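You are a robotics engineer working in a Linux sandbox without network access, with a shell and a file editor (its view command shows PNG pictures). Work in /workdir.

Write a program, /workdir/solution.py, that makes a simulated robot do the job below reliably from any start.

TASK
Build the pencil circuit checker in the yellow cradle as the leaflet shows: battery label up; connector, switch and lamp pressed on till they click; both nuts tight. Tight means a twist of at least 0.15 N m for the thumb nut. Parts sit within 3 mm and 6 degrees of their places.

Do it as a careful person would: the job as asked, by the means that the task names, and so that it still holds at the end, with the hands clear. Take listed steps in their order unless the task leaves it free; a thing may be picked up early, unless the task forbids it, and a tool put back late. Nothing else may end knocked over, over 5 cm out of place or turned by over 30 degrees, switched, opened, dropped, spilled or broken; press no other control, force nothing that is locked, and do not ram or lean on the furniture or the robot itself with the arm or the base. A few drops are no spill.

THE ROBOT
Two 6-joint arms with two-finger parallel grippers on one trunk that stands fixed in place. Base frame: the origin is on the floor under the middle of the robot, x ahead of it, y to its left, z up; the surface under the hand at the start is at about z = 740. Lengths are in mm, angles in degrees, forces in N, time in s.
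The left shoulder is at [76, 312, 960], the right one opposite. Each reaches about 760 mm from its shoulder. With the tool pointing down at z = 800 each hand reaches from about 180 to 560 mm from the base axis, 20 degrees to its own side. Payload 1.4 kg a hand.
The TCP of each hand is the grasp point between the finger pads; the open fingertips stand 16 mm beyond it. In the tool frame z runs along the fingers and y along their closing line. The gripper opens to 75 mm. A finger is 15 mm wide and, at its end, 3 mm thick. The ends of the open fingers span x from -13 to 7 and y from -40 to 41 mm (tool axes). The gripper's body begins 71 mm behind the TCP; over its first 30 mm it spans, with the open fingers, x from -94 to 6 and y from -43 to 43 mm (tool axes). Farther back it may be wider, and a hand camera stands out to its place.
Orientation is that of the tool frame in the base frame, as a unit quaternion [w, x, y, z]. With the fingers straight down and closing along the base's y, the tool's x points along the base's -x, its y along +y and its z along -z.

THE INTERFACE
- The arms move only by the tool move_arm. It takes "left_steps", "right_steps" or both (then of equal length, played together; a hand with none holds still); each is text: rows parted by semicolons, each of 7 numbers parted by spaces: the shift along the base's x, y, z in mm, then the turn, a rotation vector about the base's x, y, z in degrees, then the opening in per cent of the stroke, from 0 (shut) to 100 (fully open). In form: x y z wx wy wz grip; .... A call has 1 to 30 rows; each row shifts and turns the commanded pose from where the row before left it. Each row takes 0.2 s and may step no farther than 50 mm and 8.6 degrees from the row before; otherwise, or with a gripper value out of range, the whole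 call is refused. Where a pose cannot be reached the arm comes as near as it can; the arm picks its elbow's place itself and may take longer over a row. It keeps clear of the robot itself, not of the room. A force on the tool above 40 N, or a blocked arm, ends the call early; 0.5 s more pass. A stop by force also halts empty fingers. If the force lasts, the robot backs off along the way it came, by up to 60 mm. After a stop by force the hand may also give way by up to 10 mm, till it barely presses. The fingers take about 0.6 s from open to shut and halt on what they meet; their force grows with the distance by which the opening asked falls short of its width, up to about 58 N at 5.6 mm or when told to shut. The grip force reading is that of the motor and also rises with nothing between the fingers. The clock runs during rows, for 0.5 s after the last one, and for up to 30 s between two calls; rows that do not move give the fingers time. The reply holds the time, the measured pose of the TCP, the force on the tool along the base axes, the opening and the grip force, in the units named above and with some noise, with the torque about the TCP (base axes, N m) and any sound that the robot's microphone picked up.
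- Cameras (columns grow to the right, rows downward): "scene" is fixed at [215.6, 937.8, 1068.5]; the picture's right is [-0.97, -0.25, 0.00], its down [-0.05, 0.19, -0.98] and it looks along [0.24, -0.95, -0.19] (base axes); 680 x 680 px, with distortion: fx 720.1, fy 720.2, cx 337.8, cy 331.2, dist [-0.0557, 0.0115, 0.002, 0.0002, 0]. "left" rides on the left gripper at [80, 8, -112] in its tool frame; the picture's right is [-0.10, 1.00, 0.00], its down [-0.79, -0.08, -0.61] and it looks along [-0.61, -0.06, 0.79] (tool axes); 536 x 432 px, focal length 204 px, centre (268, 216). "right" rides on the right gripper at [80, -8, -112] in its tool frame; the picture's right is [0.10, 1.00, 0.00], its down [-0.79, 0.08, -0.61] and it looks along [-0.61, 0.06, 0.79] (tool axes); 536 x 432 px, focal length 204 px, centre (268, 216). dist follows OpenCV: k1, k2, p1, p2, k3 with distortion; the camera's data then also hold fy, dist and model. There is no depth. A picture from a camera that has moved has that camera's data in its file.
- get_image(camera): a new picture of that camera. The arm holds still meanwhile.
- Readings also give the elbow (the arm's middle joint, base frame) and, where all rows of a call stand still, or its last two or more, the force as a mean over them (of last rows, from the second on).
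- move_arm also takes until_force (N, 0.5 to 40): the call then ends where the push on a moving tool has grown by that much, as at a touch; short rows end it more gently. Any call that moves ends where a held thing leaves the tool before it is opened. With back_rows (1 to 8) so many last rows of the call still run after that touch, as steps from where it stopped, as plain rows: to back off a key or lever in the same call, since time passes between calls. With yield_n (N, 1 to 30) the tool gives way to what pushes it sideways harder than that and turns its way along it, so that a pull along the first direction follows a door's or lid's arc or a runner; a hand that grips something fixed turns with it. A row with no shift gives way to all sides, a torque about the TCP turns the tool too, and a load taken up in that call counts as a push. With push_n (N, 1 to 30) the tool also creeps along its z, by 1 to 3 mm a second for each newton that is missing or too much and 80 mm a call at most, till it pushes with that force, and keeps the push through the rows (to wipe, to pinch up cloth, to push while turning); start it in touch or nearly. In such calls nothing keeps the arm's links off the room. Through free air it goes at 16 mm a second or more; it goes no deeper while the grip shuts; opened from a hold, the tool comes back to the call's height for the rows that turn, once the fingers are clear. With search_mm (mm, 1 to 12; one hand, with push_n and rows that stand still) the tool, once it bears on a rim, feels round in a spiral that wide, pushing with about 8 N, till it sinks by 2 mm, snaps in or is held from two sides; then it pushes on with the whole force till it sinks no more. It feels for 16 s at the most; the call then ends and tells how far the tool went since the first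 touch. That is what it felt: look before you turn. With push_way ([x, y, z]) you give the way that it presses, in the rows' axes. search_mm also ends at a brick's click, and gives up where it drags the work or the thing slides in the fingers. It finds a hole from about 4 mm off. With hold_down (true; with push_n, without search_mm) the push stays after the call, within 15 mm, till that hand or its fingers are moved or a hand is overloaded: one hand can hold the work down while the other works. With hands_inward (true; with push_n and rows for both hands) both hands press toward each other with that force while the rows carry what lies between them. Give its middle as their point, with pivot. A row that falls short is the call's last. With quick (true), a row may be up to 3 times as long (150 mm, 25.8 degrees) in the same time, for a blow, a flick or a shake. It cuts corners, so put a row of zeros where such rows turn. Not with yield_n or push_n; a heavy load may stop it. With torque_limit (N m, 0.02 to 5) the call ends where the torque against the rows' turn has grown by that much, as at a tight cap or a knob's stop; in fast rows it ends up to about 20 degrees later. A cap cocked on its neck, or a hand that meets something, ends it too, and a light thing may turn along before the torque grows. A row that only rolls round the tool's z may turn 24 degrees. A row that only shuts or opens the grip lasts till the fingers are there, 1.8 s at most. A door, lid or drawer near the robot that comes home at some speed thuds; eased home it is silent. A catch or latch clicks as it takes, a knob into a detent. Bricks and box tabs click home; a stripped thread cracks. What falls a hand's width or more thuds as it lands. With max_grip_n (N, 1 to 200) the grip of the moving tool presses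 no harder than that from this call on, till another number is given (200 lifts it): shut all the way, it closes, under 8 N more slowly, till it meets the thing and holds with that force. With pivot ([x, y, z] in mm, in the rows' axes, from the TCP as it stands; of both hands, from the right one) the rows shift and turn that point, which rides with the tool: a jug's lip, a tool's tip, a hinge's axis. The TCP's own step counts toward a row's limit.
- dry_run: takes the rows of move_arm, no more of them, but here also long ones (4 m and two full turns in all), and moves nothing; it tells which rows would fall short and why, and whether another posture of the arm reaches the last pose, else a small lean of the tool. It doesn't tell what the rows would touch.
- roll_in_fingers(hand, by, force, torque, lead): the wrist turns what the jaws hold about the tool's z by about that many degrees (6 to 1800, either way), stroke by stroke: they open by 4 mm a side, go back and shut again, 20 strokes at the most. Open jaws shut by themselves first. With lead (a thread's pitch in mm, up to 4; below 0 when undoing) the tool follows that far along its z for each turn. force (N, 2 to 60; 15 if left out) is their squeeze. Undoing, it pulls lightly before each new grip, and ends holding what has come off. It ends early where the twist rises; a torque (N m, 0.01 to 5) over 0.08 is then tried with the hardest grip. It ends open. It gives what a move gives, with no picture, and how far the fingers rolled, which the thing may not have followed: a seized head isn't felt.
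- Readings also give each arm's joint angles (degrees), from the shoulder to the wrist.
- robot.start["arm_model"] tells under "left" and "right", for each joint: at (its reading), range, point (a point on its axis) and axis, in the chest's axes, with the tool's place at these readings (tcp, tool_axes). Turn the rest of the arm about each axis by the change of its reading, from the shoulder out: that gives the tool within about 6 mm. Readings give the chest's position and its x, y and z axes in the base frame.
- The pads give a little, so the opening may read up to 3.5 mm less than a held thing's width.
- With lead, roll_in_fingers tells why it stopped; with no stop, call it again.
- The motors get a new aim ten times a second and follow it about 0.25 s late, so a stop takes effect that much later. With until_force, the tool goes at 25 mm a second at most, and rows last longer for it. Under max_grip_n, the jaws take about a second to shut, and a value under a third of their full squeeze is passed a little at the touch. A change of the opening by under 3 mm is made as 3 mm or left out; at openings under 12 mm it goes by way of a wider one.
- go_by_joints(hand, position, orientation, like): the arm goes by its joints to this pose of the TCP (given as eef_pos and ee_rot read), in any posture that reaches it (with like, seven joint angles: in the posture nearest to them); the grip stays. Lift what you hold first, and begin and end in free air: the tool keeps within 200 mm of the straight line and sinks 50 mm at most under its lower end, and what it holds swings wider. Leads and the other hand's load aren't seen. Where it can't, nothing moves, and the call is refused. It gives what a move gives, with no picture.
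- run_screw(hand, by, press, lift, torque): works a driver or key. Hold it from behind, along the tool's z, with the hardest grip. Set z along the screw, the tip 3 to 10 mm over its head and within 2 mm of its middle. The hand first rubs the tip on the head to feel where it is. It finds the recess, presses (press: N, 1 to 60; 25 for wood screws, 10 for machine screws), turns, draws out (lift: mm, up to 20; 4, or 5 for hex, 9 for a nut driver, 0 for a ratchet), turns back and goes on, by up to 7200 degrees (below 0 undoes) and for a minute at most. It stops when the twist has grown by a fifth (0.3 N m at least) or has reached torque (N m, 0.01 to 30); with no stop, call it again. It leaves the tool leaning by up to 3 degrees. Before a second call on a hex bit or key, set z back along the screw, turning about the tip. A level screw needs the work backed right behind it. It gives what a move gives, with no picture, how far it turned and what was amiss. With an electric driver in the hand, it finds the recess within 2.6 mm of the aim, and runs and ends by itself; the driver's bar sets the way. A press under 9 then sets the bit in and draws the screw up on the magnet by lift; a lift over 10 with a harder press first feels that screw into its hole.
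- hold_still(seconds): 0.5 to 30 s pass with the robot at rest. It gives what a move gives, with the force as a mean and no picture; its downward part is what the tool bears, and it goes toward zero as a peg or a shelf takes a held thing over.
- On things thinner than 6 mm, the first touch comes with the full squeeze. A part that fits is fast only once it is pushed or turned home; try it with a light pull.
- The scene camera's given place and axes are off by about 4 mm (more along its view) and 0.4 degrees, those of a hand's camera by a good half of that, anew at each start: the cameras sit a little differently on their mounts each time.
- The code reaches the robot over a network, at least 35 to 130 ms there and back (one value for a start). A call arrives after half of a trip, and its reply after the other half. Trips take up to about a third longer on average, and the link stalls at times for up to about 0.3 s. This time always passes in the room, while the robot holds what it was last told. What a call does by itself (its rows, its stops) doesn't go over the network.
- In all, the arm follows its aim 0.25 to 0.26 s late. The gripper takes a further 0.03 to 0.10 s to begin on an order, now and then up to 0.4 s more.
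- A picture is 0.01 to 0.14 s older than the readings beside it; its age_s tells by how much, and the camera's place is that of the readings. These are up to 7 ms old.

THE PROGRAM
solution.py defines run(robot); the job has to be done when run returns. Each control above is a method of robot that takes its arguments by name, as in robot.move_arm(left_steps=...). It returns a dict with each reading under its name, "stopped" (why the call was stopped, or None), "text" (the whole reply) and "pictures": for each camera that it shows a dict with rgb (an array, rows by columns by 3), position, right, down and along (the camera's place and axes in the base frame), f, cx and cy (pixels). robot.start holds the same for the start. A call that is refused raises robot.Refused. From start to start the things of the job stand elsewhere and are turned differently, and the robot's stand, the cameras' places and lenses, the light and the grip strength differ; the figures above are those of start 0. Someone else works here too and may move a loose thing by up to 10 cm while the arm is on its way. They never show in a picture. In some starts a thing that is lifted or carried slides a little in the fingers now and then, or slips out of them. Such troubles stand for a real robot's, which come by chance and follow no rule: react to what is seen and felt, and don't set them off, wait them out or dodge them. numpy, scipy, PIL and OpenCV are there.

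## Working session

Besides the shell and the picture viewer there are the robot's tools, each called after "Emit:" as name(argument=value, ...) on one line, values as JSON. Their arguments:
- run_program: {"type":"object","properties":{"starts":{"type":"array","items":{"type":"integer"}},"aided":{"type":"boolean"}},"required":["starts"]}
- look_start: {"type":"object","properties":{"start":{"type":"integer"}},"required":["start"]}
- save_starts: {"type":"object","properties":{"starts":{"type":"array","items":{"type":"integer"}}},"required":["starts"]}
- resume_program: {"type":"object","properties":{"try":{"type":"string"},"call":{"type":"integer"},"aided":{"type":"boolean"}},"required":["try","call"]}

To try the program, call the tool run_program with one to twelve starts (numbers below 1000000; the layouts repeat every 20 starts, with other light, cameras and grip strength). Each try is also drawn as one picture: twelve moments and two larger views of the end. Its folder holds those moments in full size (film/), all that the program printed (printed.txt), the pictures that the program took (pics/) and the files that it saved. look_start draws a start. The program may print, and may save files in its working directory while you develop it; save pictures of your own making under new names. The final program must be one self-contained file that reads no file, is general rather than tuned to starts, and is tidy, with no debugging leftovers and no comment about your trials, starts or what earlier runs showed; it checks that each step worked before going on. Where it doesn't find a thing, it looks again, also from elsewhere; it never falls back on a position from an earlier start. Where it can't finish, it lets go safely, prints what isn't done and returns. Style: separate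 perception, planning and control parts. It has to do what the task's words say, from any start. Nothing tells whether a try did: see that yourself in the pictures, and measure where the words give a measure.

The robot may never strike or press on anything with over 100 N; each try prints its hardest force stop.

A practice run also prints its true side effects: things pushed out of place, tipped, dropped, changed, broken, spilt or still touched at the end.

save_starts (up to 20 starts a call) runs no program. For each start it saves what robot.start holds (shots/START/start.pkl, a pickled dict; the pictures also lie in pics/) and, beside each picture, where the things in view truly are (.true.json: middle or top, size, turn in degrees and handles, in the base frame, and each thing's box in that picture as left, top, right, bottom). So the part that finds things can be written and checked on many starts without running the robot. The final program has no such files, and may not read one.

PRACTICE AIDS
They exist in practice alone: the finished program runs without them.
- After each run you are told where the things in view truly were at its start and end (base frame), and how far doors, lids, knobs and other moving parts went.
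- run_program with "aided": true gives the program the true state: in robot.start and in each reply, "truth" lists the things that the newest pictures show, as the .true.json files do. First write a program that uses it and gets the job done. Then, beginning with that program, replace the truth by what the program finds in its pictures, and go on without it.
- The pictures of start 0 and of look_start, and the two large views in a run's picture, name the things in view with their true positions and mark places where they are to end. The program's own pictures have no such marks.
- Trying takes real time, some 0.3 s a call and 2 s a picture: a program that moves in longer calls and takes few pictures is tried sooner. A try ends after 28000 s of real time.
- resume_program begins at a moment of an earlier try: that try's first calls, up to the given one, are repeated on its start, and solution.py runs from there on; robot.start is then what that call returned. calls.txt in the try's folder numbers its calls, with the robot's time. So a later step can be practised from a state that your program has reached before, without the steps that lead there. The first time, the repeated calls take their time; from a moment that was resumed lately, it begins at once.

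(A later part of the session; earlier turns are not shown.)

Emit:
run_program(starts=[232,240,241,243,244,249,250,251,255,256,257,259], aided=true)

```text
start 232: the program ran to its end; ended at 900 s after 583 calls; force stops 0; side effects: none; picture: runs/025_start232/film.png
truly, at the start (base frame, mm): kit battery middle [374.0, 310.0, 761.0], turned -90.0 degrees; probe pencil middle [323.0, 230.0, 769.0], turned 0.0 degrees; probe pencil middle [323.0, 180.0, 769.0], turned 0.0 degrees; clamp bar middle [371.0, 131.0, 756.0], turned 16.0 degrees; clamp bar middle [426.0, 60.0, 756.0], turned -95.0 degrees; battery connector middle [275.0, 310.0, 759.0], turned -90.0 degrees; thumb nut middle [219.0, -81.0, 759.0], turned 22.0 degrees; thumb nut middle [344.0, -106.0, 759.0], turned -15.0 degrees; plug-in switch middle [428.0, -210.0, 765.0], turned 131.0 degrees; plug-in lamp middle [471.0, -188.0, 767.0], turned -150.0 degrees; checker cradle middle [303.0, 55.0, 773.0], turned -90.0 degrees; green work board middle [325.0, 55.0, 755.0], turned -90.0 degrees; circuit checker leaflet middle [636.0, 21.0, 873.0], turned -94.0 degrees
truly, at the end (base frame, mm): kit battery middle [323.0, 55.0, 766.0], turned -90.0 degrees; probe pencil middle [355.0, 31.0, 771.0], turned -171.0 degrees; probe pencil middle [355.0, 77.0, 771.0], turned -173.0 degrees; clamp bar middle [375.0, 55.0, 779.0], turned 89.0 degrees; clamp bar middle [281.0, 55.0, 779.0], turned -91.0 degrees; battery connector middle [352.0, 55.0, 766.0], turned -90.0 degrees; thumb nut middle [375.0, 54.0, 790.0], turned -38.0 degrees; thumb nut middle [281.0, 55.0, 790.0], turned 157.0 degrees; plug-in switch middle [237.0, 71.0, 772.0], turned -91.0 degrees; plug-in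 lamp middle [237.0, 41.0, 775.0], turned -91.0 degrees; grey school sock middle [296.0, 614.0, 748.0], its own corners (two of the hem, then the upper outer ends) [[331.0, 756.0, 749.0], [230.0, 620.0, 749.0], [306.0, 462.0, 750.0], [355.0, 490.0, 751.0]], the middle of its top edge [300.0, 642.0, 745.0], 100% lying open; grey school sock middle [212.0, 614.0, 748.0], its own corners (two of the hem, then the upper outer ends) [[247.0, 756.0, 749.0], [146.0, 620.0, 749.0], [222.0, 462.0, 750.0], [271.0, 490.0, 751.0]], the middle of its top edge [216.0, 642.0, 745.0], 100% lying open; sock tray middle [250.0, 613.0, 746.0], turned -90.0 degrees; pink wiping cloth middle [476.0, 559.0, 766.0], its own corners [[510.0, 471.0, 753.0], [499.0, 541.0, 745.0], [441.0, 681.0, 786.0], [514.0, 499.0, 777.0]], 24% lying open; shirt tub middle [540.0, -555.0, 775.0], turned 0.0 degrees; orange t-shirt middle [559.0, -541.0, 779.0], its own corners (two of the hem, then the upper outer ends) [[619.0, -517.0, 745.0], [568.0, -564.0, 745.0], [451.0, -530.0, 745.0], [535.0, -502.0, 745.0]], the middle of its top edge [543.0, -519.0, 820.0], 17% lying open
The circuit checker is built.

start 240: the program ran to its end; ended at 1526 s after 1070 calls; force stops 0; side effects: none; picture: runs/025_start240/film.png
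truly, at the start (base frame, mm): kit battery middle [574.0, 310.0, 761.0], turned -90.0 degrees; probe pencil middle [523.0, 230.0, 769.0], turned 0.0 degrees; probe pencil middle [523.0, 180.0, 769.0], turned 0.0 degrees; clamp bar middle [608.0, 148.0, 756.0], turned -160.0 degrees; clamp bar middle [571.0, -27.0, 756.0], turned 120.0 degrees; battery connector middle [475.0, 310.0, 759.0], turned -90.0 degrees; thumb nut middle [379.0, -13.0, 759.0], turned -135.0 degrees; thumb nut middle [390.0, -134.0, 759.0], turned 63.0 degrees; plug-in switch middle [441.0, -254.0, 765.0], turned 122.0 degrees; plug-in lamp middle [572.0, -270.0, 767.0], turned -27.0 degrees; grey school sock middle [412.0, 614.0, 748.0], its own corners (two of the hem, then the upper outer ends) [[447.0, 756.0, 749.0], [346.0, 620.0, 749.0], [422.0, 462.0, 750.0], [471.0, 490.0, 751.0]], the middle of its top edge [416.0, 642.0, 745.0], 100% lying open; checker cradle middle [503.0, 55.0, 773.0], turned -90.0 degrees; sock tray middle [450.0, 613.0, 746.0], turned -90.0 degrees; grey school sock middle [496.0, 614.0, 748.0], its own corners (two of the hem, then the upper outer ends) [[531.0, 756.0, 749.0], [430.0, 620.0, 749.0], [506.0, 462.0, 750.0], [555.0, 490.0, 751.0]], the middle of its top edge [500.0, 642.0, 745.0], 100% lying open; green work board middle [525.0, 55.0, 755.0], turned -90.0 degrees
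truly, at the end (base frame, mm): kit battery middle [524.0, 55.0, 766.0], turned -91.0 degrees; probe pencil middle [556.0, 78.0, 771.0], turned 160.0 degrees; probe pencil middle [555.0, 32.0, 771.0], turned 159.0 degrees; clamp bar middle [482.0, 56.0, 779.0], turned 88.0 degrees; clamp bar middle [575.0, 54.0, 779.0], turned 90.0 degrees; battery connector middle [553.0, 55.0, 766.0], turned -91.0 degrees; thumb nut middle [481.0, 56.0, 790.0], turned -132.0 degrees; thumb nut middle [575.0, 55.0, 790.0], turned 47.0 degrees; plug-in switch middle [438.0, 72.0, 772.0], turned -91.0 degrees; plug-in lamp middle [437.0, 41.0, 775.0], turned 89.0 degrees; grey school sock middle [412.0, 614.0, 748.0], its own corners (two of the hem, then the upper outer ends) [[447.0, 756.0, 749.0], [346.0, 620.0, 749.0], [422.0, 462.0, 750.0], [471.0, 490.0, 751.0]], the middle of its top edge [416.0, 642.0, 745.0], 100% lying open; sock tray middle [450.0, 613.0, 746.0], turned -90.0 degrees; grey school sock middle [496.0, 614.0, 748.0], its own corners (two of the hem, then the upper outer ends) [[531.0, 756.0, 749.0], [430.0, 620.0, 749.0], [506.0, 462.0, 750.0], [555.0, 490.0, 751.0]], the middle of its top edge [500.0, 642.0, 745.0], 100% lying open
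battery: it has not stayed in its place
connector: the connector is not where it was
switch: it keeps catching on the way down
The circuit checker is built.

start 241: the program ran to its end; ended at 875 s after 618 calls; force stops 0; side effects: none; picture: runs/025_start241/film.png
truly, at the start (base frame, mm): kit battery middle [474.0, 210.0, 761.0], turned -90.0 degrees; probe pencil middle [423.0, 130.0, 769.0], turned -6.0 degrees; probe pencil middle [423.0, 80.0, 769.0], turned -6.0 degrees; clamp bar middle [552.0, -90.0, 756.0], turned 104.0 degrees; clamp bar middle [506.0, 115.0, 756.0], turned -170.0 degrees; battery connector middle [375.0, 210.0, 759.0], turned -90.0 degrees; thumb nut middle [557.0, 19.0, 759.0], turned 63.0 degrees; thumb nut middle [360.0, -210.0, 759.0], turned 90.0 degrees; plug-in switch middle [526.0, -267.0, 765.0], turned 137.0 degrees; plug-in lamp middle [348.0, -358.0, 767.0], turned 167.0 degrees; checker cradle middle [404.0, -45.0, 773.0], turned -90.0 degrees; green work board middle [425.0, -45.0, 755.0], turned -90.0 degrees; grey school sock middle [312.0, 514.0, 748.0], its own corners (two of the hem, then the upper outer ends) [[347.0, 656.0, 749.0], [246.0, 520.0, 749.0], [322.0, 362.0, 750.0], [371.0, 390.0, 751.0]], the middle of its top edge [316.0, 542.0, 745.0], 100% lying open; grey school sock middle [396.0, 514.0, 748.0], its own corners (two of the hem, then the upper outer ends) [[431.0, 656.0, 749.0], [330.0, 520.0, 749.0], [406.0, 362.0, 750.0], [455.0, 390.0, 751.0]], the middle of its top edge [400.0, 542.0, 745.0], 100% lying open; sock tray middle [350.0, 513.0, 746.0], turned -90.0 degrees; pink wiping cloth middle [576.0, 459.0, 766.0], its own corners [[610.0, 371.0, 753.0],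 [599.0, 441.0, 745.0], [541.0, 581.0, 786.0], [614.0, 399.0, 777.0]], 24% lying open
truly, at the end (base frame, mm): kit battery middle [423.0, -45.0, 766.0], turned -90.0 degrees; probe pencil middle [455.0, -23.0, 771.0], turned -178.0 degrees; probe pencil middle [455.0, -69.0, 771.0], turned -177.0 degrees; clamp bar middle [381.0, -45.0, 779.0], turned 89.0 degrees; clamp bar middle [474.0, -45.0, 779.0], turned 89.0 degrees; battery connector middle [453.0, -45.0, 766.0], turned -90.0 degrees; thumb nut middle [475.0, -46.0, 790.0], turned 30.0 degrees; thumb nut middle [381.0, -45.0, 790.0], turned 108.0 degrees; plug-in switch middle [337.0, -29.0, 772.0], turned -90.0 degrees; plug-in lamp middle [337.0, -60.0, 774.0], turned -90.0 degrees; grey school sock middle [312.0, 514.0, 748.0], its own corners (two of the hem, then the upper outer ends) [[347.0, 656.0, 749.0], [246.0, 520.0, 749.0], [322.0, 362.0, 750.0], [371.0, 390.0, 751.0]], the middle of its top edge [316.0, 542.0, 745.0], 100% lying open; sock tray middle [350.0, 513.0, 746.0], turned -90.0 degrees; grey school sock middle [396.0, 514.0, 748.0], its own corners (two of the hem, then the upper outer ends) [[431.0, 656.0, 749.0], [330.0, 520.0, 749.0], [406.0, 362.0, 750.0], [455.0, 390.0, 751.0]], the middle of its top edge [400.0, 542.0, 745.0], 100% lying open; pink wiping cloth middle [576.0, 459.0, 766.0], its own corners [[610.0, 371.0, 753.0], [599.0, 441.0, 745.0], [541.0, 581.0, 786.0], [614.0, 399.0, 777.0]], 24% lying open; washing tray middle [595.0, 513.0, 757.0], turned -90.0 degrees; blue wiping cloth middle [595.0, 600.0, 762.0], its own corners [[638.0, 583.0, 745.0], [582.0, 510.0, 746.0], [580.0, 638.0, 775.0], [653.0, 687.0, 757.0]], 24% lying open
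The circuit checker is built.

start 243: the program ran to its end; ended at 1256 s after 774 calls; force stops 0; side effects: none; picture: runs/025_start243/film.png
truly, at the start (base frame, mm): kit battery middle [524.0, 160.0, 761.0], turned -90.0 degrees; probe pencil middle [473.0, 80.0, 769.0], turned -1.0 degrees; probe pencil middle [473.0, 30.0, 769.0], turned -1.0 degrees; clamp bar middle [523.0, -2.0, 756.0], turned -49.0 degrees; clamp bar middle [456.0, -187.0, 756.0], turned -93.0 degrees; battery connector middle [425.0, 160.0, 759.0], turned -90.0 degrees; thumb nut middle [369.0, -181.0, 759.0], turned -32.0 degrees; thumb nut middle [339.0, -275.0, 759.0], turned 166.0 degrees; plug-in switch middle [645.0, -353.0, 750.0], turned -94.0 degrees; plug-in lamp middle [479.0, -361.0, 767.0], turned 141.0 degrees; grey school sock middle [362.0, 464.0, 748.0], its own corners (two of the hem, then the upper outer ends) [[397.0, 605.0, 749.0], [296.0, 470.0, 749.0], [372.0, 312.0, 750.0], [421.0, 340.0, 751.0]], the middle of its top edge [367.0, 492.0, 745.0], 100% lying open; sock tray middle [400.0, 463.0, 746.0], turned -90.0 degrees; grey school sock middle [446.0, 464.0, 748.0], its own corners (two of the hem, then the upper outer ends) [[481.0, 605.0, 749.0], [380.0, 470.0, 749.0], [456.0, 312.0, 750.0], [505.0, 340.0, 751.0]], the middle of its top edge [451.0, 492.0, 745.0], 100% lying open; checker cradle middle [454.0, -95.0, 773.0], turned -90.0 degrees; green work board middle [475.0, -95.0, 755.0], turned -90.0 degrees; pink wiping cloth middle [626.0, 408.0, 766.0], its own corners [[661.0, 320.0, 753.0], [649.0, 391.0, 745.0], [591.0, 531.0, 786.0], [664.0, 349.0, 777.0]], 24% lying open
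truly, at the end (base frame, mm): kit battery middle [473.0, -96.0, 766.0], turned -90.0 degrees; probe pencil middle [505.0, -73.0, 771.0], turned 176.0 degrees; probe pencil middle [505.0, -119.0, 771.0], turned 174.0 degrees; clamp bar middle [431.0, -95.0, 779.0], turned -91.0 degrees; clamp bar middle [525.0, -96.0, 779.0], turned -91.0 degrees; battery connector middle [503.0, -96.0, 766.0], turned -90.0 degrees; thumb nut middle [431.0, -95.0, 790.0], turned 100.0 degrees; thumb nut middle [525.0, -96.0, 790.0], turned 129.0 degrees; plug-in switch middle [387.0, -80.0, 772.0], turned -90.0 degrees; plug-in lamp middle [387.0, -110.0, 775.0], turned -90.0 degrees; grey school sock middle [362.0, 464.0, 748.0], its own corners (two of the hem, then the upper outer ends) [[397.0, 605.0, 749.0], [296.0, 470.0, 749.0], [372.0, 312.0, 750.0], [421.0, 340.0, 751.0]], the middle of its top edge [367.0, 492.0, 745.0], 100% lying open; sock tray middle [400.0, 463.0, 746.0], turned -90.0 degrees; grey school sock middle [446.0, 464.0, 748.0], its own corners (two of the hem, then the upper outer ends) [[481.0, 605.0, 749.0], [380.0, 470.0, 749.0], [456.0, 312.0, 750.0], [505.0, 340.0, 751.0]], the middle of its top edge [451.0, 492.0, 745.0], 100% lying open; pink wiping cloth middle [626.0, 408.0, 766.0], its own corners [[661.0, 320.0, 753.0], [649.0, 391.0, 745.0], [591.0, 531.0, 786.0], [664.0, 349.0, 777.0]], 24% lying open; checker cradle middle [453.0, -95.0, 773.0], turned -90.0 degrees; washing tray middle [645.0, 463.0, 757.0], turned -90.0 degrees
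battery: the battery is not where it was
connector: stopped in row 12 (left hand): the held thing left the tool; the commanded pose is now the measured one
connector: stopped in row 16 (left hand): the held thing left the tool; the commanded pose is now the measured one
The circuit checker is built.

start 244: the program ran to its end; ended at 817 s after 465 calls; force stops 0; side effects: none; picture: runs/025_start244/film.png
truly, at the start (base frame, mm): kit battery middle [474.0, 160.0, 761.0], turned -90.0 degrees; probe pencil middle [423.0, 80.0, 769.0], turned 0.0 degrees; probe pencil middle [423.0, 30.0, 769.0], turned 0.0 degrees; clamp bar middle [556.0, -96.0, 756.0], turned -67.0 degrees; clamp bar middle [414.0, -227.0, 756.0], turned -68.0 degrees; battery connector middle [375.0, 160.0, 759.0], turned -90.0 degrees; thumb nut middle [360.0, -200.0, 759.0], turned 90.0 degrees; thumb nut middle [339.0, -259.0, 759.0], turned -23.0 degrees; plug-in switch middle [396.0, -395.0, 765.0], turned -13.0 degrees; plug-in lamp middle [301.0, -316.0, 767.0], turned 76.0 degrees; grey school sock middle [312.0, 464.0, 748.0], its own corners (two of the hem, then the upper outer ends) [[347.0, 605.0, 749.0], [246.0, 470.0, 749.0], [322.0, 312.0, 750.0], [371.0, 340.0, 751.0]], the middle of its top edge [317.0, 492.0, 745.0], 100% lying open; sock tray middle [350.0, 463.0, 746.0], turned -90.0 degrees; grey school sock middle [396.0, 464.0, 748.0], its own corners (two of the hem, then the upper outer ends) [[431.0, 605.0, 749.0], [330.0, 470.0, 749.0], [406.0, 312.0, 750.0], [455.0, 340.0, 751.0]], the middle of its top edge [401.0, 492.0, 745.0], 100% lying open; checker cradle middle [403.0, -95.0, 773.0], turned -90.0 degrees; green work board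 middle [425.0, -95.0, 755.0], turned -90.0 degrees; pink wiping cloth middle [576.0, 408.0, 766.0], its own corners [[611.0, 320.0, 753.0], [599.0, 391.0, 745.0], [541.0, 531.0, 786.0], [614.0, 349.0, 777.0]], 24% lying open
truly, at the end (base frame, mm): kit battery middle [423.0, -94.0, 766.0], turned -89.0 degrees; probe pencil middle [317.0, 53.0, 755.0], turned 92.0 degrees; probe pencil middle [456.0, -117.0, 771.0], turned 168.0 degrees; clamp bar middle [316.0, -25.0, 756.0], turned -29.0 degrees; clamp bar middle [414.0, -227.0, 756.0], turned -68.0 degrees; battery connector middle [453.0, -94.0, 766.0], turned -89.0 degrees; thumb nut middle [360.0, -200.0, 759.0], turned 90.0 degrees; thumb nut middle [339.0, -259.0, 759.0], turned -23.0 degrees; plug-in switch middle [396.0, -395.0, 765.0], turned -13.0 degrees; plug-in lamp middle [301.0, -316.0, 767.0], turned 76.0 degrees; grey school sock middle [312.0, 464.0, 748.0], its own corners (two of the hem, then the upper outer ends) [[347.0, 605.0, 749.0], [246.0, 470.0, 749.0], [322.0, 312.0, 750.0], [371.0, 340.0, 751.0]], the middle of its top edge [317.0, 492.0, 745.0], 100% lying open; sock tray middle [350.0, 463.0, 746.0], turned -90.0 degrees; grey school sock middle [396.0, 464.0, 748.0], its own corners (two of the hem, then the upper outer ends) [[431.0, 605.0, 749.0], [330.0, 470.0, 749.0], [406.0, 312.0, 750.0], [455.0, 340.0, 751.0]], the middle of its top edge [401.0, 492.0, 745.0], 100% lying open; washing tray middle [595.0, 463.0, 757.0], turned -90.0 degrees; checker cradle middle [404.0, -95.0, 773.0], turned -89.0 degrees; green work board middle [425.0, -95.0, 755.0], turned -90.0 degrees
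left pencil: it keeps catching on the way down
left pencil: no hand can take it
left pencil: no hand can take it
left pencil: no hand can take it
left pencil: no hand can take it
left pencil: no hand can take it
left pencil: no hand can take it
left pencil: no hand can take it
Stopped: the left pencil could not be fitted.  Not done: left pencil, far clamp bar, near clamp bar, near thumb nut, far thumb nut, switch, lamp

start 249: the program ran to its end; ended at 999 s after 674 calls; force stops 0; side effects: none; picture: runs/025_start249/film.png
truly, at the start (base frame, mm): kit battery middle [424.0, 260.0, 761.0], turned -90.0 degrees; probe pencil middle [373.0, 180.0, 769.0], turned -4.0 degrees; probe pencil middle [373.0, 130.0, 769.0], turned -4.0 degrees; clamp bar middle [206.0, 44.0, 747.0], turned -89.0 degrees; clamp bar middle [497.0, 10.0, 756.0], turned 13.0 degrees; battery connector middle [325.0, 260.0, 759.0], turned -90.0 degrees; thumb nut middle [450.0, 74.0, 759.0], turned -32.0 degrees; thumb nut middle [279.0, -161.0, 759.0], turned -164.0 degrees; plug-in switch middle [310.0, -223.0, 765.0], turned -70.0 degrees; plug-in lamp middle [312.0, -297.0, 767.0], turned -153.0 degrees; checker cradle middle [353.0, 5.0, 773.0], turned -90.0 degrees; green work board middle [375.0, 5.0, 755.0], turned -90.0 degrees; circuit checker leaflet middle [671.0, -4.0, 873.0], turned -90.0 degrees
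truly, at the end (base frame, mm): kit battery middle [374.0, 5.0, 766.0], turned -90.0 degrees; probe pencil middle [406.0, 28.0, 771.0], turned 179.0 degrees; probe pencil middle [405.0, -19.0, 771.0], turned 179.0 degrees; clamp bar middle [331.0, 6.0, 779.0], turned -91.0 degrees; clamp bar middle [425.0, 4.0, 779.0], turned 89.0 degrees; battery connector middle [403.0, 4.0, 766.0], turned -90.0 degrees; thumb nut middle [331.0, 5.0, 790.0], turned -80.0 degrees; thumb nut middle [425.0, 5.0, 790.0], turned -26.0 degrees; plug-in switch middle [287.0, 20.0, 772.0], turned -90.0 degrees; plug-in lamp middle [287.0, -10.0, 775.0], turned -90.0 degrees; grey school sock middle [262.0, 564.0, 748.0], its own corners (two of the hem, then the upper outer ends) [[297.0, 706.0, 749.0], [196.0, 570.0, 749.0], [272.0, 412.0, 750.0], [321.0, 440.0, 751.0]], the middle of its top edge [266.0, 592.0, 745.0], 100% lying open; sock tray middle [300.0, 563.0, 746.0], turned -90.0 degrees; grey school sock middle [346.0, 564.0, 748.0], its own corners (two of the hem, then the upper outer ends) [[381.0, 706.0, 749.0], [280.0, 570.0, 749.0], [356.0, 412.0, 750.0], [405.0, 440.0, 751.0]], the middle of its top edge [350.0, 592.0, 745.0], 100% lying open; pink wiping cloth middle [526.0, 509.0, 766.0], its own corners [[560.0, 421.0, 753.0], [549.0, 491.0, 745.0], [491.0, 631.0, 786.0], [564.0, 449.0, 777.0]], 24% lying open; washing tray middle [545.0, 563.0, 757.0], turned -90.0 degrees; blue wiping cloth middle [545.0, 650.0, 762.0], its own corners [[588.0, 633.0, 745.0], [532.0, 560.0, 746.0], [530.0, 688.0, 775.0], [603.0, 737.0, 757.0]], 24% lying open
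The circuit checker is built.

start 250: the program ran to its end; ended at 785 s after 527 calls; force stops 0; side effects: none; picture: runs/025_start250/film.png
truly, at the start (base frame, mm): kit battery middle [424.0, 360.0, 761.0], turned -90.0 degrees; probe pencil middle [373.0, 280.0, 769.0], turned -3.0 degrees; probe pencil middle [373.0, 230.0, 769.0], turned -3.0 degrees; clamp bar middle [436.0, 9.0, 756.0], turned 41.0 degrees; clamp bar middle [277.0, 5.0, 756.0], turned -67.0 degrees; battery connector middle [325.0, 360.0, 759.0], turned -90.0 degrees; thumb nut middle [432.0, 167.0, 759.0], turned -175.0 degrees; thumb nut middle [334.0, -63.0, 759.0], turned 75.0 degrees; plug-in switch middle [237.0, -154.0, 765.0], turned -87.0 degrees; plug-in lamp middle [256.0, -190.0, 767.0], turned -45.0 degrees; checker cradle middle [353.0, 105.0, 773.0], turned -90.0 degrees; green work board middle [375.0, 105.0, 755.0], turned -90.0 degrees; circuit checker leaflet middle [669.0, 36.0, 873.0], turned -94.0 degrees
truly, at the end (base frame, mm): kit battery middle [374.0, 105.0, 766.0], turned -90.0 degrees; probe pencil middle [406.0, 127.0, 771.0], turned 173.0 degrees; probe pencil middle [405.0, 81.0, 771.0], turned 174.0 degrees; clamp bar middle [331.0, 105.0, 779.0], turned 89.0 degrees; clamp bar middle [425.0, 104.0, 779.0], turned -91.0 degrees; battery connector middle [403.0, 104.0, 766.0], turned -90.0 degrees; thumb nut middle [425.0, 104.0, 790.0], turned -31.0 degrees; thumb nut middle [331.0, 105.0, 790.0], turned -121.0 degrees; plug-in switch middle [287.0, 121.0, 772.0], turned -91.0 degrees; plug-in lamp middle [287.0, 91.0, 775.0], turned 89.0 degrees; grey school sock middle [262.0, 664.0, 748.0], its own corners (two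 of the hem, then the upper outer ends) [[297.0, 805.0, 749.0], [196.0, 670.0, 749.0], [272.0, 512.0, 750.0], [321.0, 540.0, 751.0]], the middle of its top edge [267.0, 692.0, 745.0], 100% lying open; grey school sock middle [346.0, 664.0, 748.0], its own corners (two of the hem, then the upper outer ends) [[381.0, 805.0, 749.0], [280.0, 670.0, 749.0], [356.0, 512.0, 750.0], [405.0, 540.0, 751.0]], the middle of its top edge [351.0, 692.0, 745.0], 100% lying open; sock tray middle [300.0, 663.0, 746.0], turned -90.0 degrees; pink wiping cloth middle [526.0, 608.0, 766.0], its own corners [[561.0, 520.0, 753.0], [549.0, 591.0, 745.0], [491.0, 731.0, 786.0], [564.0, 549.0, 777.0]], 24% lying open; checker cradle middle [354.0, 105.0, 773.0], turned -91.0 degrees; green work board middle [375.0, 105.0, 755.0], turned -90.0 degrees
The circuit checker is built.

start 251: the program ran to its end; ended at 932 s after 648 calls; force stops 0; side effects: none; picture: runs/025_start251/film.png
truly, at the start (base frame, mm): kit battery middle [474.0, 210.0, 761.0], turned -90.0 degrees; probe pencil middle [423.0, 130.0, 769.0], turned -5.0 degrees; probe pencil middle [423.0, 80.0, 769.0], turned -5.0 degrees; clamp bar middle [511.0, -158.0, 756.0], turned -148.0 degrees; clamp bar middle [505.0, 98.0, 756.0], turned 96.0 degrees; battery connector middle [375.0, 210.0, 759.0], turned -90.0 degrees; thumb nut middle [533.0, 17.0, 759.0], turned -127.0 degrees; thumb nut middle [317.0, -199.0, 759.0], turned -124.0 degrees; plug-in switch middle [459.0, -304.0, 765.0], turned -112.0 degrees; plug-in lamp middle [538.0, -338.0, 767.0], turned 75.0 degrees; grey school sock middle [312.0, 514.0, 748.0], its own corners (two of the hem, then the upper outer ends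) [[347.0, 655.0, 749.0], [246.0, 520.0, 749.0], [322.0, 362.0, 750.0], [371.0, 390.0, 751.0]], the middle of its top edge [317.0, 542.0, 745.0], 100% lying open; checker cradle middle [403.0, -45.0, 773.0], turned -90.0 degrees; sock tray middle [350.0, 513.0, 746.0], turned -90.0 degrees; green work board middle [425.0, -45.0, 755.0], turned -90.0 degrees; grey school sock middle [396.0, 514.0, 748.0], its own corners (two of the hem, then the upper outer ends) [[431.0, 655.0, 749.0], [330.0, 520.0, 749.0], [406.0, 362.0, 750.0], [455.0, 390.0, 751.0]], the middle of its top edge [401.0, 542.0, 745.0], 100% lying open; pink wiping cloth middle [576.0, 458.0, 766.0], its own corners [[611.0, 370.0, 753.0], [599.0, 441.0, 745.0], [541.0, 581.0, 786.0], [614.0, 399.0, 777.0]], 24% lying open
truly, at the end (base frame, mm): kit battery middle [424.0, -45.0, 766.0], turned -91.0 degrees; probe pencil middle [455.0, -23.0, 771.0], turned 178.0 degrees; probe pencil middle [455.0, -69.0, 771.0], turned 178.0 degrees; clamp bar middle [475.0, -46.0, 779.0], turned 89.0 degrees; clamp bar middle [381.0, -45.0, 779.0], turned 89.0 degrees; battery connector middle [453.0, -45.0, 766.0], turned -91.0 degrees; thumb nut middle [381.0, -45.0, 790.0], turned -159.0 degrees; thumb nut middle [475.0, -46.0, 790.0], turned -175.0 degrees; plug-in switch middle [337.0, -30.0, 772.0], turned -90.0 degrees; plug-in lamp middle [337.0, -60.0, 775.0], turned -90.0 degrees; grey school sock middle [312.0, 514.0, 748.0], its own corners (two of the hem, then the upper outer ends) [[347.0, 655.0, 749.0], [246.0, 520.0, 749.0], [322.0, 362.0, 750.0], [371.0, 390.0, 751.0]], the middle of its top edge [317.0, 542.0, 745.0], 100% lying open; sock tray middle [350.0, 513.0, 746.0], turned -90.0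 degrees; grey school sock middle [396.0, 514.0, 748.0], its own corners (two of the hem, then the upper outer ends) [[431.0, 655.0, 749.0], [330.0, 520.0, 749.0], [406.0, 362.0, 750.0], [455.0, 390.0, 751.0]], the middle of its top edge [401.0, 542.0, 745.0], 100% lying open; pink wiping cloth middle [576.0, 458.0, 766.0], its own corners [[611.0, 370.0, 753.0], [599.0, 441.0, 745.0], [541.0, 581.0, 786.0], [614.0, 399.0, 777.0]], 24% lying open; washing tray middle [595.0, 513.0, 757.0], turned -90.0 degrees
The circuit checker is built.

start 255: the program ran to its end; ended at 1017 s after 709 calls; force stops 0; side effects: none; picture: runs/025_start255/film.png
truly, at the start (base frame, mm): kit battery middle [474.0, 210.0, 761.0], turned -90.0 degrees; probe pencil middle [423.0, 130.0, 769.0], turned -4.0 degrees; probe pencil middle [423.0, 80.0, 769.0], turned -4.0 degrees; clamp bar middle [547.0, -90.0, 756.0], turned 29.0 degrees; clamp bar middle [319.0, -144.0, 756.0], turned -81.0 degrees; battery connector middle [375.0, 210.0, 759.0], turned -90.0 degrees; thumb nut middle [511.0, 10.0, 759.0], turned -165.0 degrees; thumb nut middle [389.0, -204.0, 759.0], turned 9.0 degrees; plug-in switch middle [429.0, -401.0, 748.0], turned 159.0 degrees; plug-in lamp middle [307.0, -359.0, 767.0], turned 30.0 degrees; grey school sock middle [312.0, 514.0, 748.0], its own corners (two of the hem, then the upper outer ends) [[347.0, 655.0, 749.0], [246.0, 520.0, 749.0], [322.0, 362.0, 750.0], [371.0, 390.0, 751.0]], the middle of its top edge [317.0, 542.0, 745.0], 100% lying open; sock tray middle [350.0, 513.0, 746.0], turned -90.0 degrees; grey school sock middle [396.0, 514.0, 748.0], its own corners (two of the hem, then the upper outer ends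) [[431.0, 655.0, 749.0], [330.0, 520.0, 749.0], [406.0, 362.0, 750.0], [455.0, 390.0, 751.0]], the middle of its top edge [401.0, 542.0, 745.0], 100% lying open; checker cradle middle [403.0, -45.0, 773.0], turned -90.0 degrees; green work board middle [425.0, -45.0, 755.0], turned -90.0 degrees; pink wiping cloth middle [576.0, 458.0, 766.0], its own corners [[611.0, 370.0, 753.0], [599.0, 441.0, 745.0], [541.0, 581.0, 786.0], [614.0, 399.0, 777.0]], 24% lying open
truly, at the end (base frame, mm): kit battery middle [424.0, -45.0, 766.0], turned -91.0 degrees; probe pencil middle [456.0, -23.0, 771.0], turned 170.0 degrees; probe pencil middle [456.0, -69.0, 771.0], turned 167.0 degrees; clamp bar middle [381.0, -45.0, 779.0], turned 88.0 degrees; clamp bar middle [475.0, -45.0, 779.0], turned -91.0 degrees; battery connector middle [453.0, -46.0, 766.0], turned -91.0 degrees; thumb nut middle [475.0, -46.0, 790.0], turned 171.0 degrees; thumb nut middle [381.0, -45.0, 790.0], turned -44.0 degrees; plug-in switch middle [338.0, -30.0, 772.0], turned 89.0 degrees; plug-in lamp middle [337.0, -60.0, 775.0], turned 89.0 degrees; grey school sock middle [312.0, 514.0, 748.0], its own corners (two of the hem, then the upper outer ends) [[347.0, 655.0, 749.0], [246.0, 520.0, 749.0], [322.0, 362.0, 750.0], [371.0, 390.0, 751.0]], the middle of its top edge [317.0, 542.0, 745.0], 100% lying open; sock tray middle [350.0, 513.0, 746.0], turned -90.0 degrees; grey school sock middle [396.0, 514.0, 748.0], its own corners (two of the hem, then the upper outer ends) [[431.0, 655.0, 749.0], [330.0, 520.0, 749.0], [406.0, 362.0, 750.0], [455.0, 390.0, 751.0]], the middle of its top edge [401.0, 542.0, 745.0], 100% lying open; pink wiping cloth middle [576.0, 458.0, 766.0], its own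 corners [[611.0, 370.0, 753.0], [599.0, 441.0, 745.0], [541.0, 581.0, 786.0], [614.0, 399.0, 777.0]], 24% lying open; washing tray middle [595.0, 513.0, 757.0], turned -90.0 degrees
The circuit checker is built.

start 256: the program ran to its end; ended at 780 s after 522 calls; force stops 0; side effects: none; picture: runs/025_start256/film.png
truly, at the start (base frame, mm): kit battery middle [424.0, 160.0, 761.0], turned -90.0 degrees; probe pencil middle [373.0, 80.0, 769.0], turned 1.0 degrees; probe pencil middle [373.0, 30.0, 769.0], turned 1.0 degrees; clamp bar middle [479.0, -174.0, 756.0], turned 36.0 degrees; clamp bar middle [389.0, -185.0, 756.0], turned 68.0 degrees; battery connector middle [325.0, 160.0, 759.0], turned -90.0 degrees; thumb nut middle [240.0, -204.0, 759.0], turned -99.0 degrees; thumb nut middle [338.0, -262.0, 759.0], turned 124.0 degrees; plug-in switch middle [395.0, -354.0, 765.0], turned 29.0 degrees; plug-in lamp middle [498.0, -385.0, 767.0], turned 36.0 degrees; checker cradle middle [353.0, -95.0, 773.0], turned -90.0 degrees; green work board middle [375.0, -95.0, 755.0], turned -90.0 degrees; circuit checker leaflet middle [676.0, -137.0, 873.0], turned -100.0 degrees
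truly, at the end (base frame, mm): kit battery middle [374.0, -95.0, 766.0], turned -90.0 degrees; probe pencil middle [405.0, -118.0, 771.0], turned 176.0 degrees; probe pencil middle [406.0, -72.0, 771.0], turned 176.0 degrees; clamp bar middle [331.0, -95.0, 779.0], turned -91.0 degrees; clamp bar middle [425.0, -96.0, 779.0], turned 90.0 degrees; battery connector middle [403.0, -96.0, 766.0], turned -90.0 degrees; thumb nut middle [331.0, -95.0, 790.0], turned -116.0 degrees; thumb nut middle [425.0, -95.0, 790.0], turned 127.0 degrees; plug-in switch middle [287.0, -80.0, 772.0], turned 90.0 degrees; plug-in lamp middle [287.0, -109.0, 775.0], turned 90.0 degrees; grey school sock middle [262.0, 464.0, 748.0], its own corners (two of the hem, then the upper outer ends) [[297.0, 605.0, 749.0], [196.0, 470.0, 749.0], [272.0, 312.0, 750.0], [321.0, 340.0, 751.0]], the middle of its top edge [267.0, 492.0, 745.0], 100% lying open; sock tray middle [300.0, 463.0, 746.0], turned -90.0 degrees; grey school sock middle [346.0, 464.0, 748.0], its own corners (two of the hem, then the upper outer ends) [[381.0, 605.0, 749.0], [280.0, 470.0, 749.0], [356.0, 312.0, 750.0], [405.0, 340.0, 751.0]], the middle of its top edge [351.0, 492.0, 745.0], 100% lying open; pink wiping cloth middle [526.0, 408.0, 766.0], its own corners [[561.0, 320.0, 753.0], [549.0, 391.0, 745.0], [491.0, 531.0, 786.0], [564.0, 349.0, 777.0]], 24% lying open; washing tray middle [545.0, 463.0, 757.0], turned -90.0 degrees; blue wiping cloth middle [545.0, 550.0, 762.0], its own corners [[589.0, 533.0, 745.0], [533.0, 459.0, 746.0], [530.0, 588.0, 775.0], [603.0, 636.0, 757.0]], 24% lying open
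near thumb nut: the thumb nut is not where it was
The circuit checker is built.

start 257: the program ran to its end; ended at 820 s after 538 calls; force stops 0; side effects: none; picture: runs/025_start257/film.png
truly, at the start (base frame, mm): kit battery middle [424.0, 210.0, 761.0], turned -90.0 degrees; probe pencil middle [373.0, 130.0, 769.0], turned -1.0 degrees; probe pencil middle [373.0, 80.0, 769.0], turned -1.0 degrees; clamp bar middle [498.0, -65.0, 756.0], turned 154.0 degrees; clamp bar middle [503.0, 17.0, 756.0], turned -110.0 degrees; battery connector middle [325.0, 210.0, 759.0], turned -90.0 degrees; thumb nut middle [390.0, -163.0, 759.0], turned -140.0 degrees; thumb nut middle [243.0, -200.0, 759.0], turned -111.0 degrees; plug-in switch middle [453.0, -316.0, 765.0], turned -95.0 degrees; plug-in lamp middle [404.0, -392.0, 756.0], turned -23.0 degrees; checker cradle middle [353.0, -45.0, 773.0], turned -90.0 degrees; green work board middle [375.0, -45.0, 755.0], turned -90.0 degrees; circuit checker leaflet middle [681.0, -101.0, 873.0], turned -89.0 degrees
truly, at the end (base frame, mm): kit battery middle [373.0, -46.0, 766.0], turned -91.0 degrees; probe pencil middle [404.0, -69.0, 771.0], turned 161.0 degrees; probe pencil middle [405.0, -23.0, 771.0], turned 164.0 degrees; clamp bar middle [424.0, -46.0, 779.0], turned -91.0 degrees; clamp bar middle [331.0, -45.0, 779.0], turned 89.0 degrees; battery connector middle [402.0, -46.0, 766.0], turned -91.0 degrees; thumb nut middle [331.0, -45.0, 790.0], turned -145.0 degrees; thumb nut middle [425.0, -46.0, 790.0], turned -75.0 degrees; plug-in switch middle [287.0, -30.0, 772.0], turned -91.0 degrees; plug-in lamp middle [286.0, -60.0, 775.0], turned -91.0 degrees; sock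 tray middle [300.0, 513.0, 746.0], turned -90.0 degrees; grey school sock middle [346.0, 514.0, 748.0], its own corners (two of the hem, then the upper outer ends) [[381.0, 655.0, 749.0], [280.0, 520.0, 749.0], [356.0, 362.0, 750.0], [405.0, 390.0, 751.0]], the middle of its top edge [351.0, 542.0, 745.0], 100% lying open; washing tray middle [545.0, 513.0, 757.0], turned -90.0 degrees; orange t-shirt middle [609.0, -641.0, 779.0], its own corners (two of the hem, then the upper outer ends) [[669.0, -617.0, 745.0], [618.0, -664.0, 745.0], [501.0, -631.0, 745.0], [584.0, -602.0, 745.0]], the middle of its top edge [593.0, -619.0, 820.0], 17% lying open; shirt tub middle [590.0, -655.0, 775.0], turned 0.0 degrees; checker cradle middle [353.0, -45.0, 773.0], turned -91.0 degrees
The circuit checker is built.

start 259: the program ran to its end; ended at 770 s after 497 calls; force stops 0; side effects: none; picture: runs/025_start259/film.png
truly, at the start (base frame, mm): kit battery middle [424.0, 210.0, 761.0], turned -90.0 degrees; probe pencil middle [373.0, 130.0, 769.0], turned -4.0 degrees; probe pencil middle [373.0, 80.0, 769.0], turned -4.0 degrees; clamp bar middle [250.0, -178.0, 756.0], turned -11.0 degrees; clamp bar middle [507.0, -166.0, 756.0], turned -123.0 degrees; battery connector middle [325.0, 210.0, 759.0], turned -90.0 degrees; thumb nut middle [494.0, 51.0, 759.0], turned -80.0 degrees; thumb nut middle [327.0, -207.0, 759.0], turned 47.0 degrees; plug-in switch middle [276.0, -363.0, 765.0], turned 100.0 degrees; plug-in lamp middle [266.0, -270.0, 767.0], turned 10.0 degrees; checker cradle middle [353.0, -45.0, 773.0], turned -90.0 degrees; green work board middle [375.0, -45.0, 755.0], turned -90.0 degrees; circuit checker leaflet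 middle [688.0, -63.0, 873.0], turned -101.0 degrees
truly, at the end (base frame, mm): kit battery middle [373.0, -46.0, 766.0], turned -91.0 degrees; probe pencil middle [406.0, -23.0, 771.0], turned 178.0 degrees; probe pencil middle [405.0, -69.0, 771.0], turned 176.0 degrees; clamp bar middle [332.0, -45.0, 779.0], turned -91.0 degrees; clamp bar middle [426.0, -46.0, 779.0], turned -91.0 degrees; battery connector middle [403.0, -46.0, 766.0], turned -91.0 degrees; thumb nut middle [425.0, -46.0, 790.0], turned -121.0 degrees; thumb nut middle [331.0, -45.0, 790.0], turned -170.0 degrees; plug-in switch middle [287.0, -30.0, 772.0], turned -91.0 degrees; plug-in lamp middle [287.0, -60.0, 775.0], turned 89.0 degrees; grey school sock middle [262.0, 514.0, 748.0], its own corners (two of the hem, then the upper outer ends) [[297.0, 655.0, 749.0], [196.0, 520.0, 749.0], [272.0, 362.0, 750.0], [321.0, 390.0, 751.0]], the middle of its top edge [267.0, 542.0, 745.0], 100% lying open; sock tray middle [300.0, 513.0, 746.0], turned -90.0 degrees; grey school sock middle [346.0, 514.0, 748.0], its own corners (two of the hem, then the upper outer ends) [[381.0, 655.0, 749.0], [280.0, 520.0, 749.0], [356.0, 362.0, 750.0], [405.0, 390.0, 751.0]], the middle of its top edge [351.0, 542.0, 745.0], 100% lying open; pink wiping cloth middle [526.0, 458.0, 766.0], its own corners [[561.0, 370.0, 753.0], [549.0, 441.0, 745.0], [491.0, 581.0, 786.0], [564.0, 399.0, 777.0]], 24% lying open; washing tray middle [545.0, 513.0, 757.0], turned -90.0 degrees; blue wiping cloth middle [545.0, 600.0, 762.0], its own corners [[589.0, 583.0, 745.0], [533.0, 509.0, 746.0], [530.0, 638.0, 775.0], [603.0, 686.0, 757.0]], 24% lying open
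The circuit checker is built.
```

```bash
cd /workdir; cat tr.sh; grep -n "STEP\|CAUGHT\|FITTED\|plan\|pencil:" runs/025_start244/trace.txt | cut -c1-200 | head -70
```

```text
#!/bin/sh
# tr.sh run start from to : part of a trace
sed -n "/$3/,/$4/p" /workdir/runs/$(printf %03d $1)_start$2/trace.txt | sed 's/array//g; s/  */ /g; s/\[ /[/g; s/ \]/]/g; s/-0\.\([] ]\)/0\1/g; s/\([0-9]\)\.\([] ,]\)/\1\2/g; s/, / /g; s/\([-[ ]\)0\./\1./g' | cut -c1-${5:-220}
44:STEP battery
53:STEP battery
54:  plan battery True 25.0 ('left', 'open 39/26', array([-5.43,  0.  , 13.12]), 'pick z,x', array([ 0.38, -0.  , -0.92]), array([-0.92,  0.  , -0.38]), 'put', array([-2.6,  0. , 13.7]), array([0., 0.
98:  CAUGHT at 5.0 spot [0. 0.] landed [ 1.   -1.38] lead [-0.5   0.69]
116:  FITTED battery [ 0.16 -0.01  0.    0.    0.   -0.12] False
118:STEP connector
128:STEP connector
129:  plan connector True 32.4 ('left', 'open 39/26', array([-1.85,  0.  , 11.  ]), 'pick z,x', array([ 0.5 , -0.  , -0.87]), array([-0.87,  0.  , -0.5 ]), 'put', array([29.91, -0.07, 14.1 ]), array([
185:  FITTED connector [-3.07  0.06  0.    0.    0.    2.14] False
187:STEP connector
214:STEP right pencil
223:  plan clamp bar False 65.1 ('right', 'open 75/62', array([ 0.  ,  7.85, 13.6 ]), 'pick z,x', array([ 0.46,  0.19, -0.87]), array([-0.8 , -0.33, -0.5 ]), 'put', array([-110. ,   70. ,    4.5]), ar
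268:  plan pencil True 22.9 ('right', 'open 21/8', array([-4.86,  0.  , 11.73]), 'pick z,x', array([ 0.38,  0.  , -0.92]), array([-0.92, -0.  , -0.38]), 'put', array([ 29.76, -22.99,  19.  ]), array([
314:  FITTED right pencil [-0.18 -0.01  0.    0.    0.    0.14] False
316:STEP left pencil
317:  plan pencil True inf None
318:  plan pencil False 55.9 ('left', 'open 21/8', array([-0. ,  0. , 14.2]), 'pick z,x', array([-0., -0., -1.]), array([-1., -0.,  0.]), 'put', array([-110.  ,  150.  ,    3.51]), array([0., 0., 1.])
385:STEP left pencil
386:  plan pencil True 21.5 ('right', 'open 21/8', array([-1.85,  0.  , 14.08]), 'pick z,x', array([-0.07,  0.11, -0.99]), array([ 0.5 , -0.86, -0.13]), 'put', array([29.98, 22.58, 19.  ]), array([0.,
438:  CAUGHT at 2.4 spot [0. 0.] landed [0.27 0.02] lead [-0.14 -0.01]
457:  CAUGHT at 4.2 spot [-0.4 -0. ] landed [-0.43 -0.11] lead [-0.12  0.05]
487:  CAUGHT at 12.9 spot [-0.   0.8] landed [-0.29  0.04] lead [0.02 0.43]
519:  CAUGHT at 7.7 spot [0.2 0.8] landed [0.81 0.61] lead [-0.28  0.52]
552:  CAUGHT at 5.6 spot [-0.4  0.8] landed [-0.9   0.84] lead [-0.03  0.5 ]
586:  CAUGHT at 5.1 spot [0.  0.6] landed [0.65 0.42] lead [-0.36  0.59]
605:  CAUGHT at 5.8 spot [-0.2  0.2] landed [-0.11  0.33] lead [-0.4   0.53]
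634:  CAUGHT at 5.9 spot [0.01 1.2 ] landed [0.03 0.29] lead [-0.41  0.99]
663:  CAUGHT at 4.2 spot [0.01 1.2 ] landed [0.01 0.37] lead [-0.42  1.4 ]
682:  CAUGHT at 4.0 spot [1.2  0.39] landed [1.54 0.4 ] lead [-0.59  1.4 ]
683:left pencil: it keeps catching on the way down
714:  CAUGHT at 6.2 spot [0. 0.] landed [-0.24  0.27] lead [ 0.12 -0.14]
738:  CAUGHT at 6.1 spot [ 0.2 -0.4] landed [ 0.43 -0.06] lead [ 0.01 -0.3 ]
762:  CAUGHT at 6.2 spot [-0.4 -0.6] landed [ 0.07 -0.8 ] lead [-0.23 -0.21]
768:STEP left pencil
778:  plan pencil True inf None
779:  plan pencil False inf None
780:left pencil: no hand can take it
784:STEP left pencil
795:STEP left pencil
796:  plan pencil True inf None
797:  plan pencil False inf None
798:left pencil: no hand can take it
803:STEP left pencil
816:  plan pencil True inf None
817:  plan pencil False inf None
818:left pencil: no hand can take it
823:STEP left pencil
834:STEP left pencil
835:  plan pencil True inf None
836:  plan pencil False inf None
837:left pencil: no hand can take it
842:STEP left pencil
854:  plan pencil True inf None
855:  plan pencil False inf None
856:left pencil: no hand can take it
861:STEP left pencil
873:STEP left pencil
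874:  plan pencil True inf None
875:  plan pencil False inf None
876:left pencil: no hand can take it
881:STEP left pencil
894:  plan pencil True inf None
895:  plan pencil False inf None
896:left pencil: no hand can take it
```

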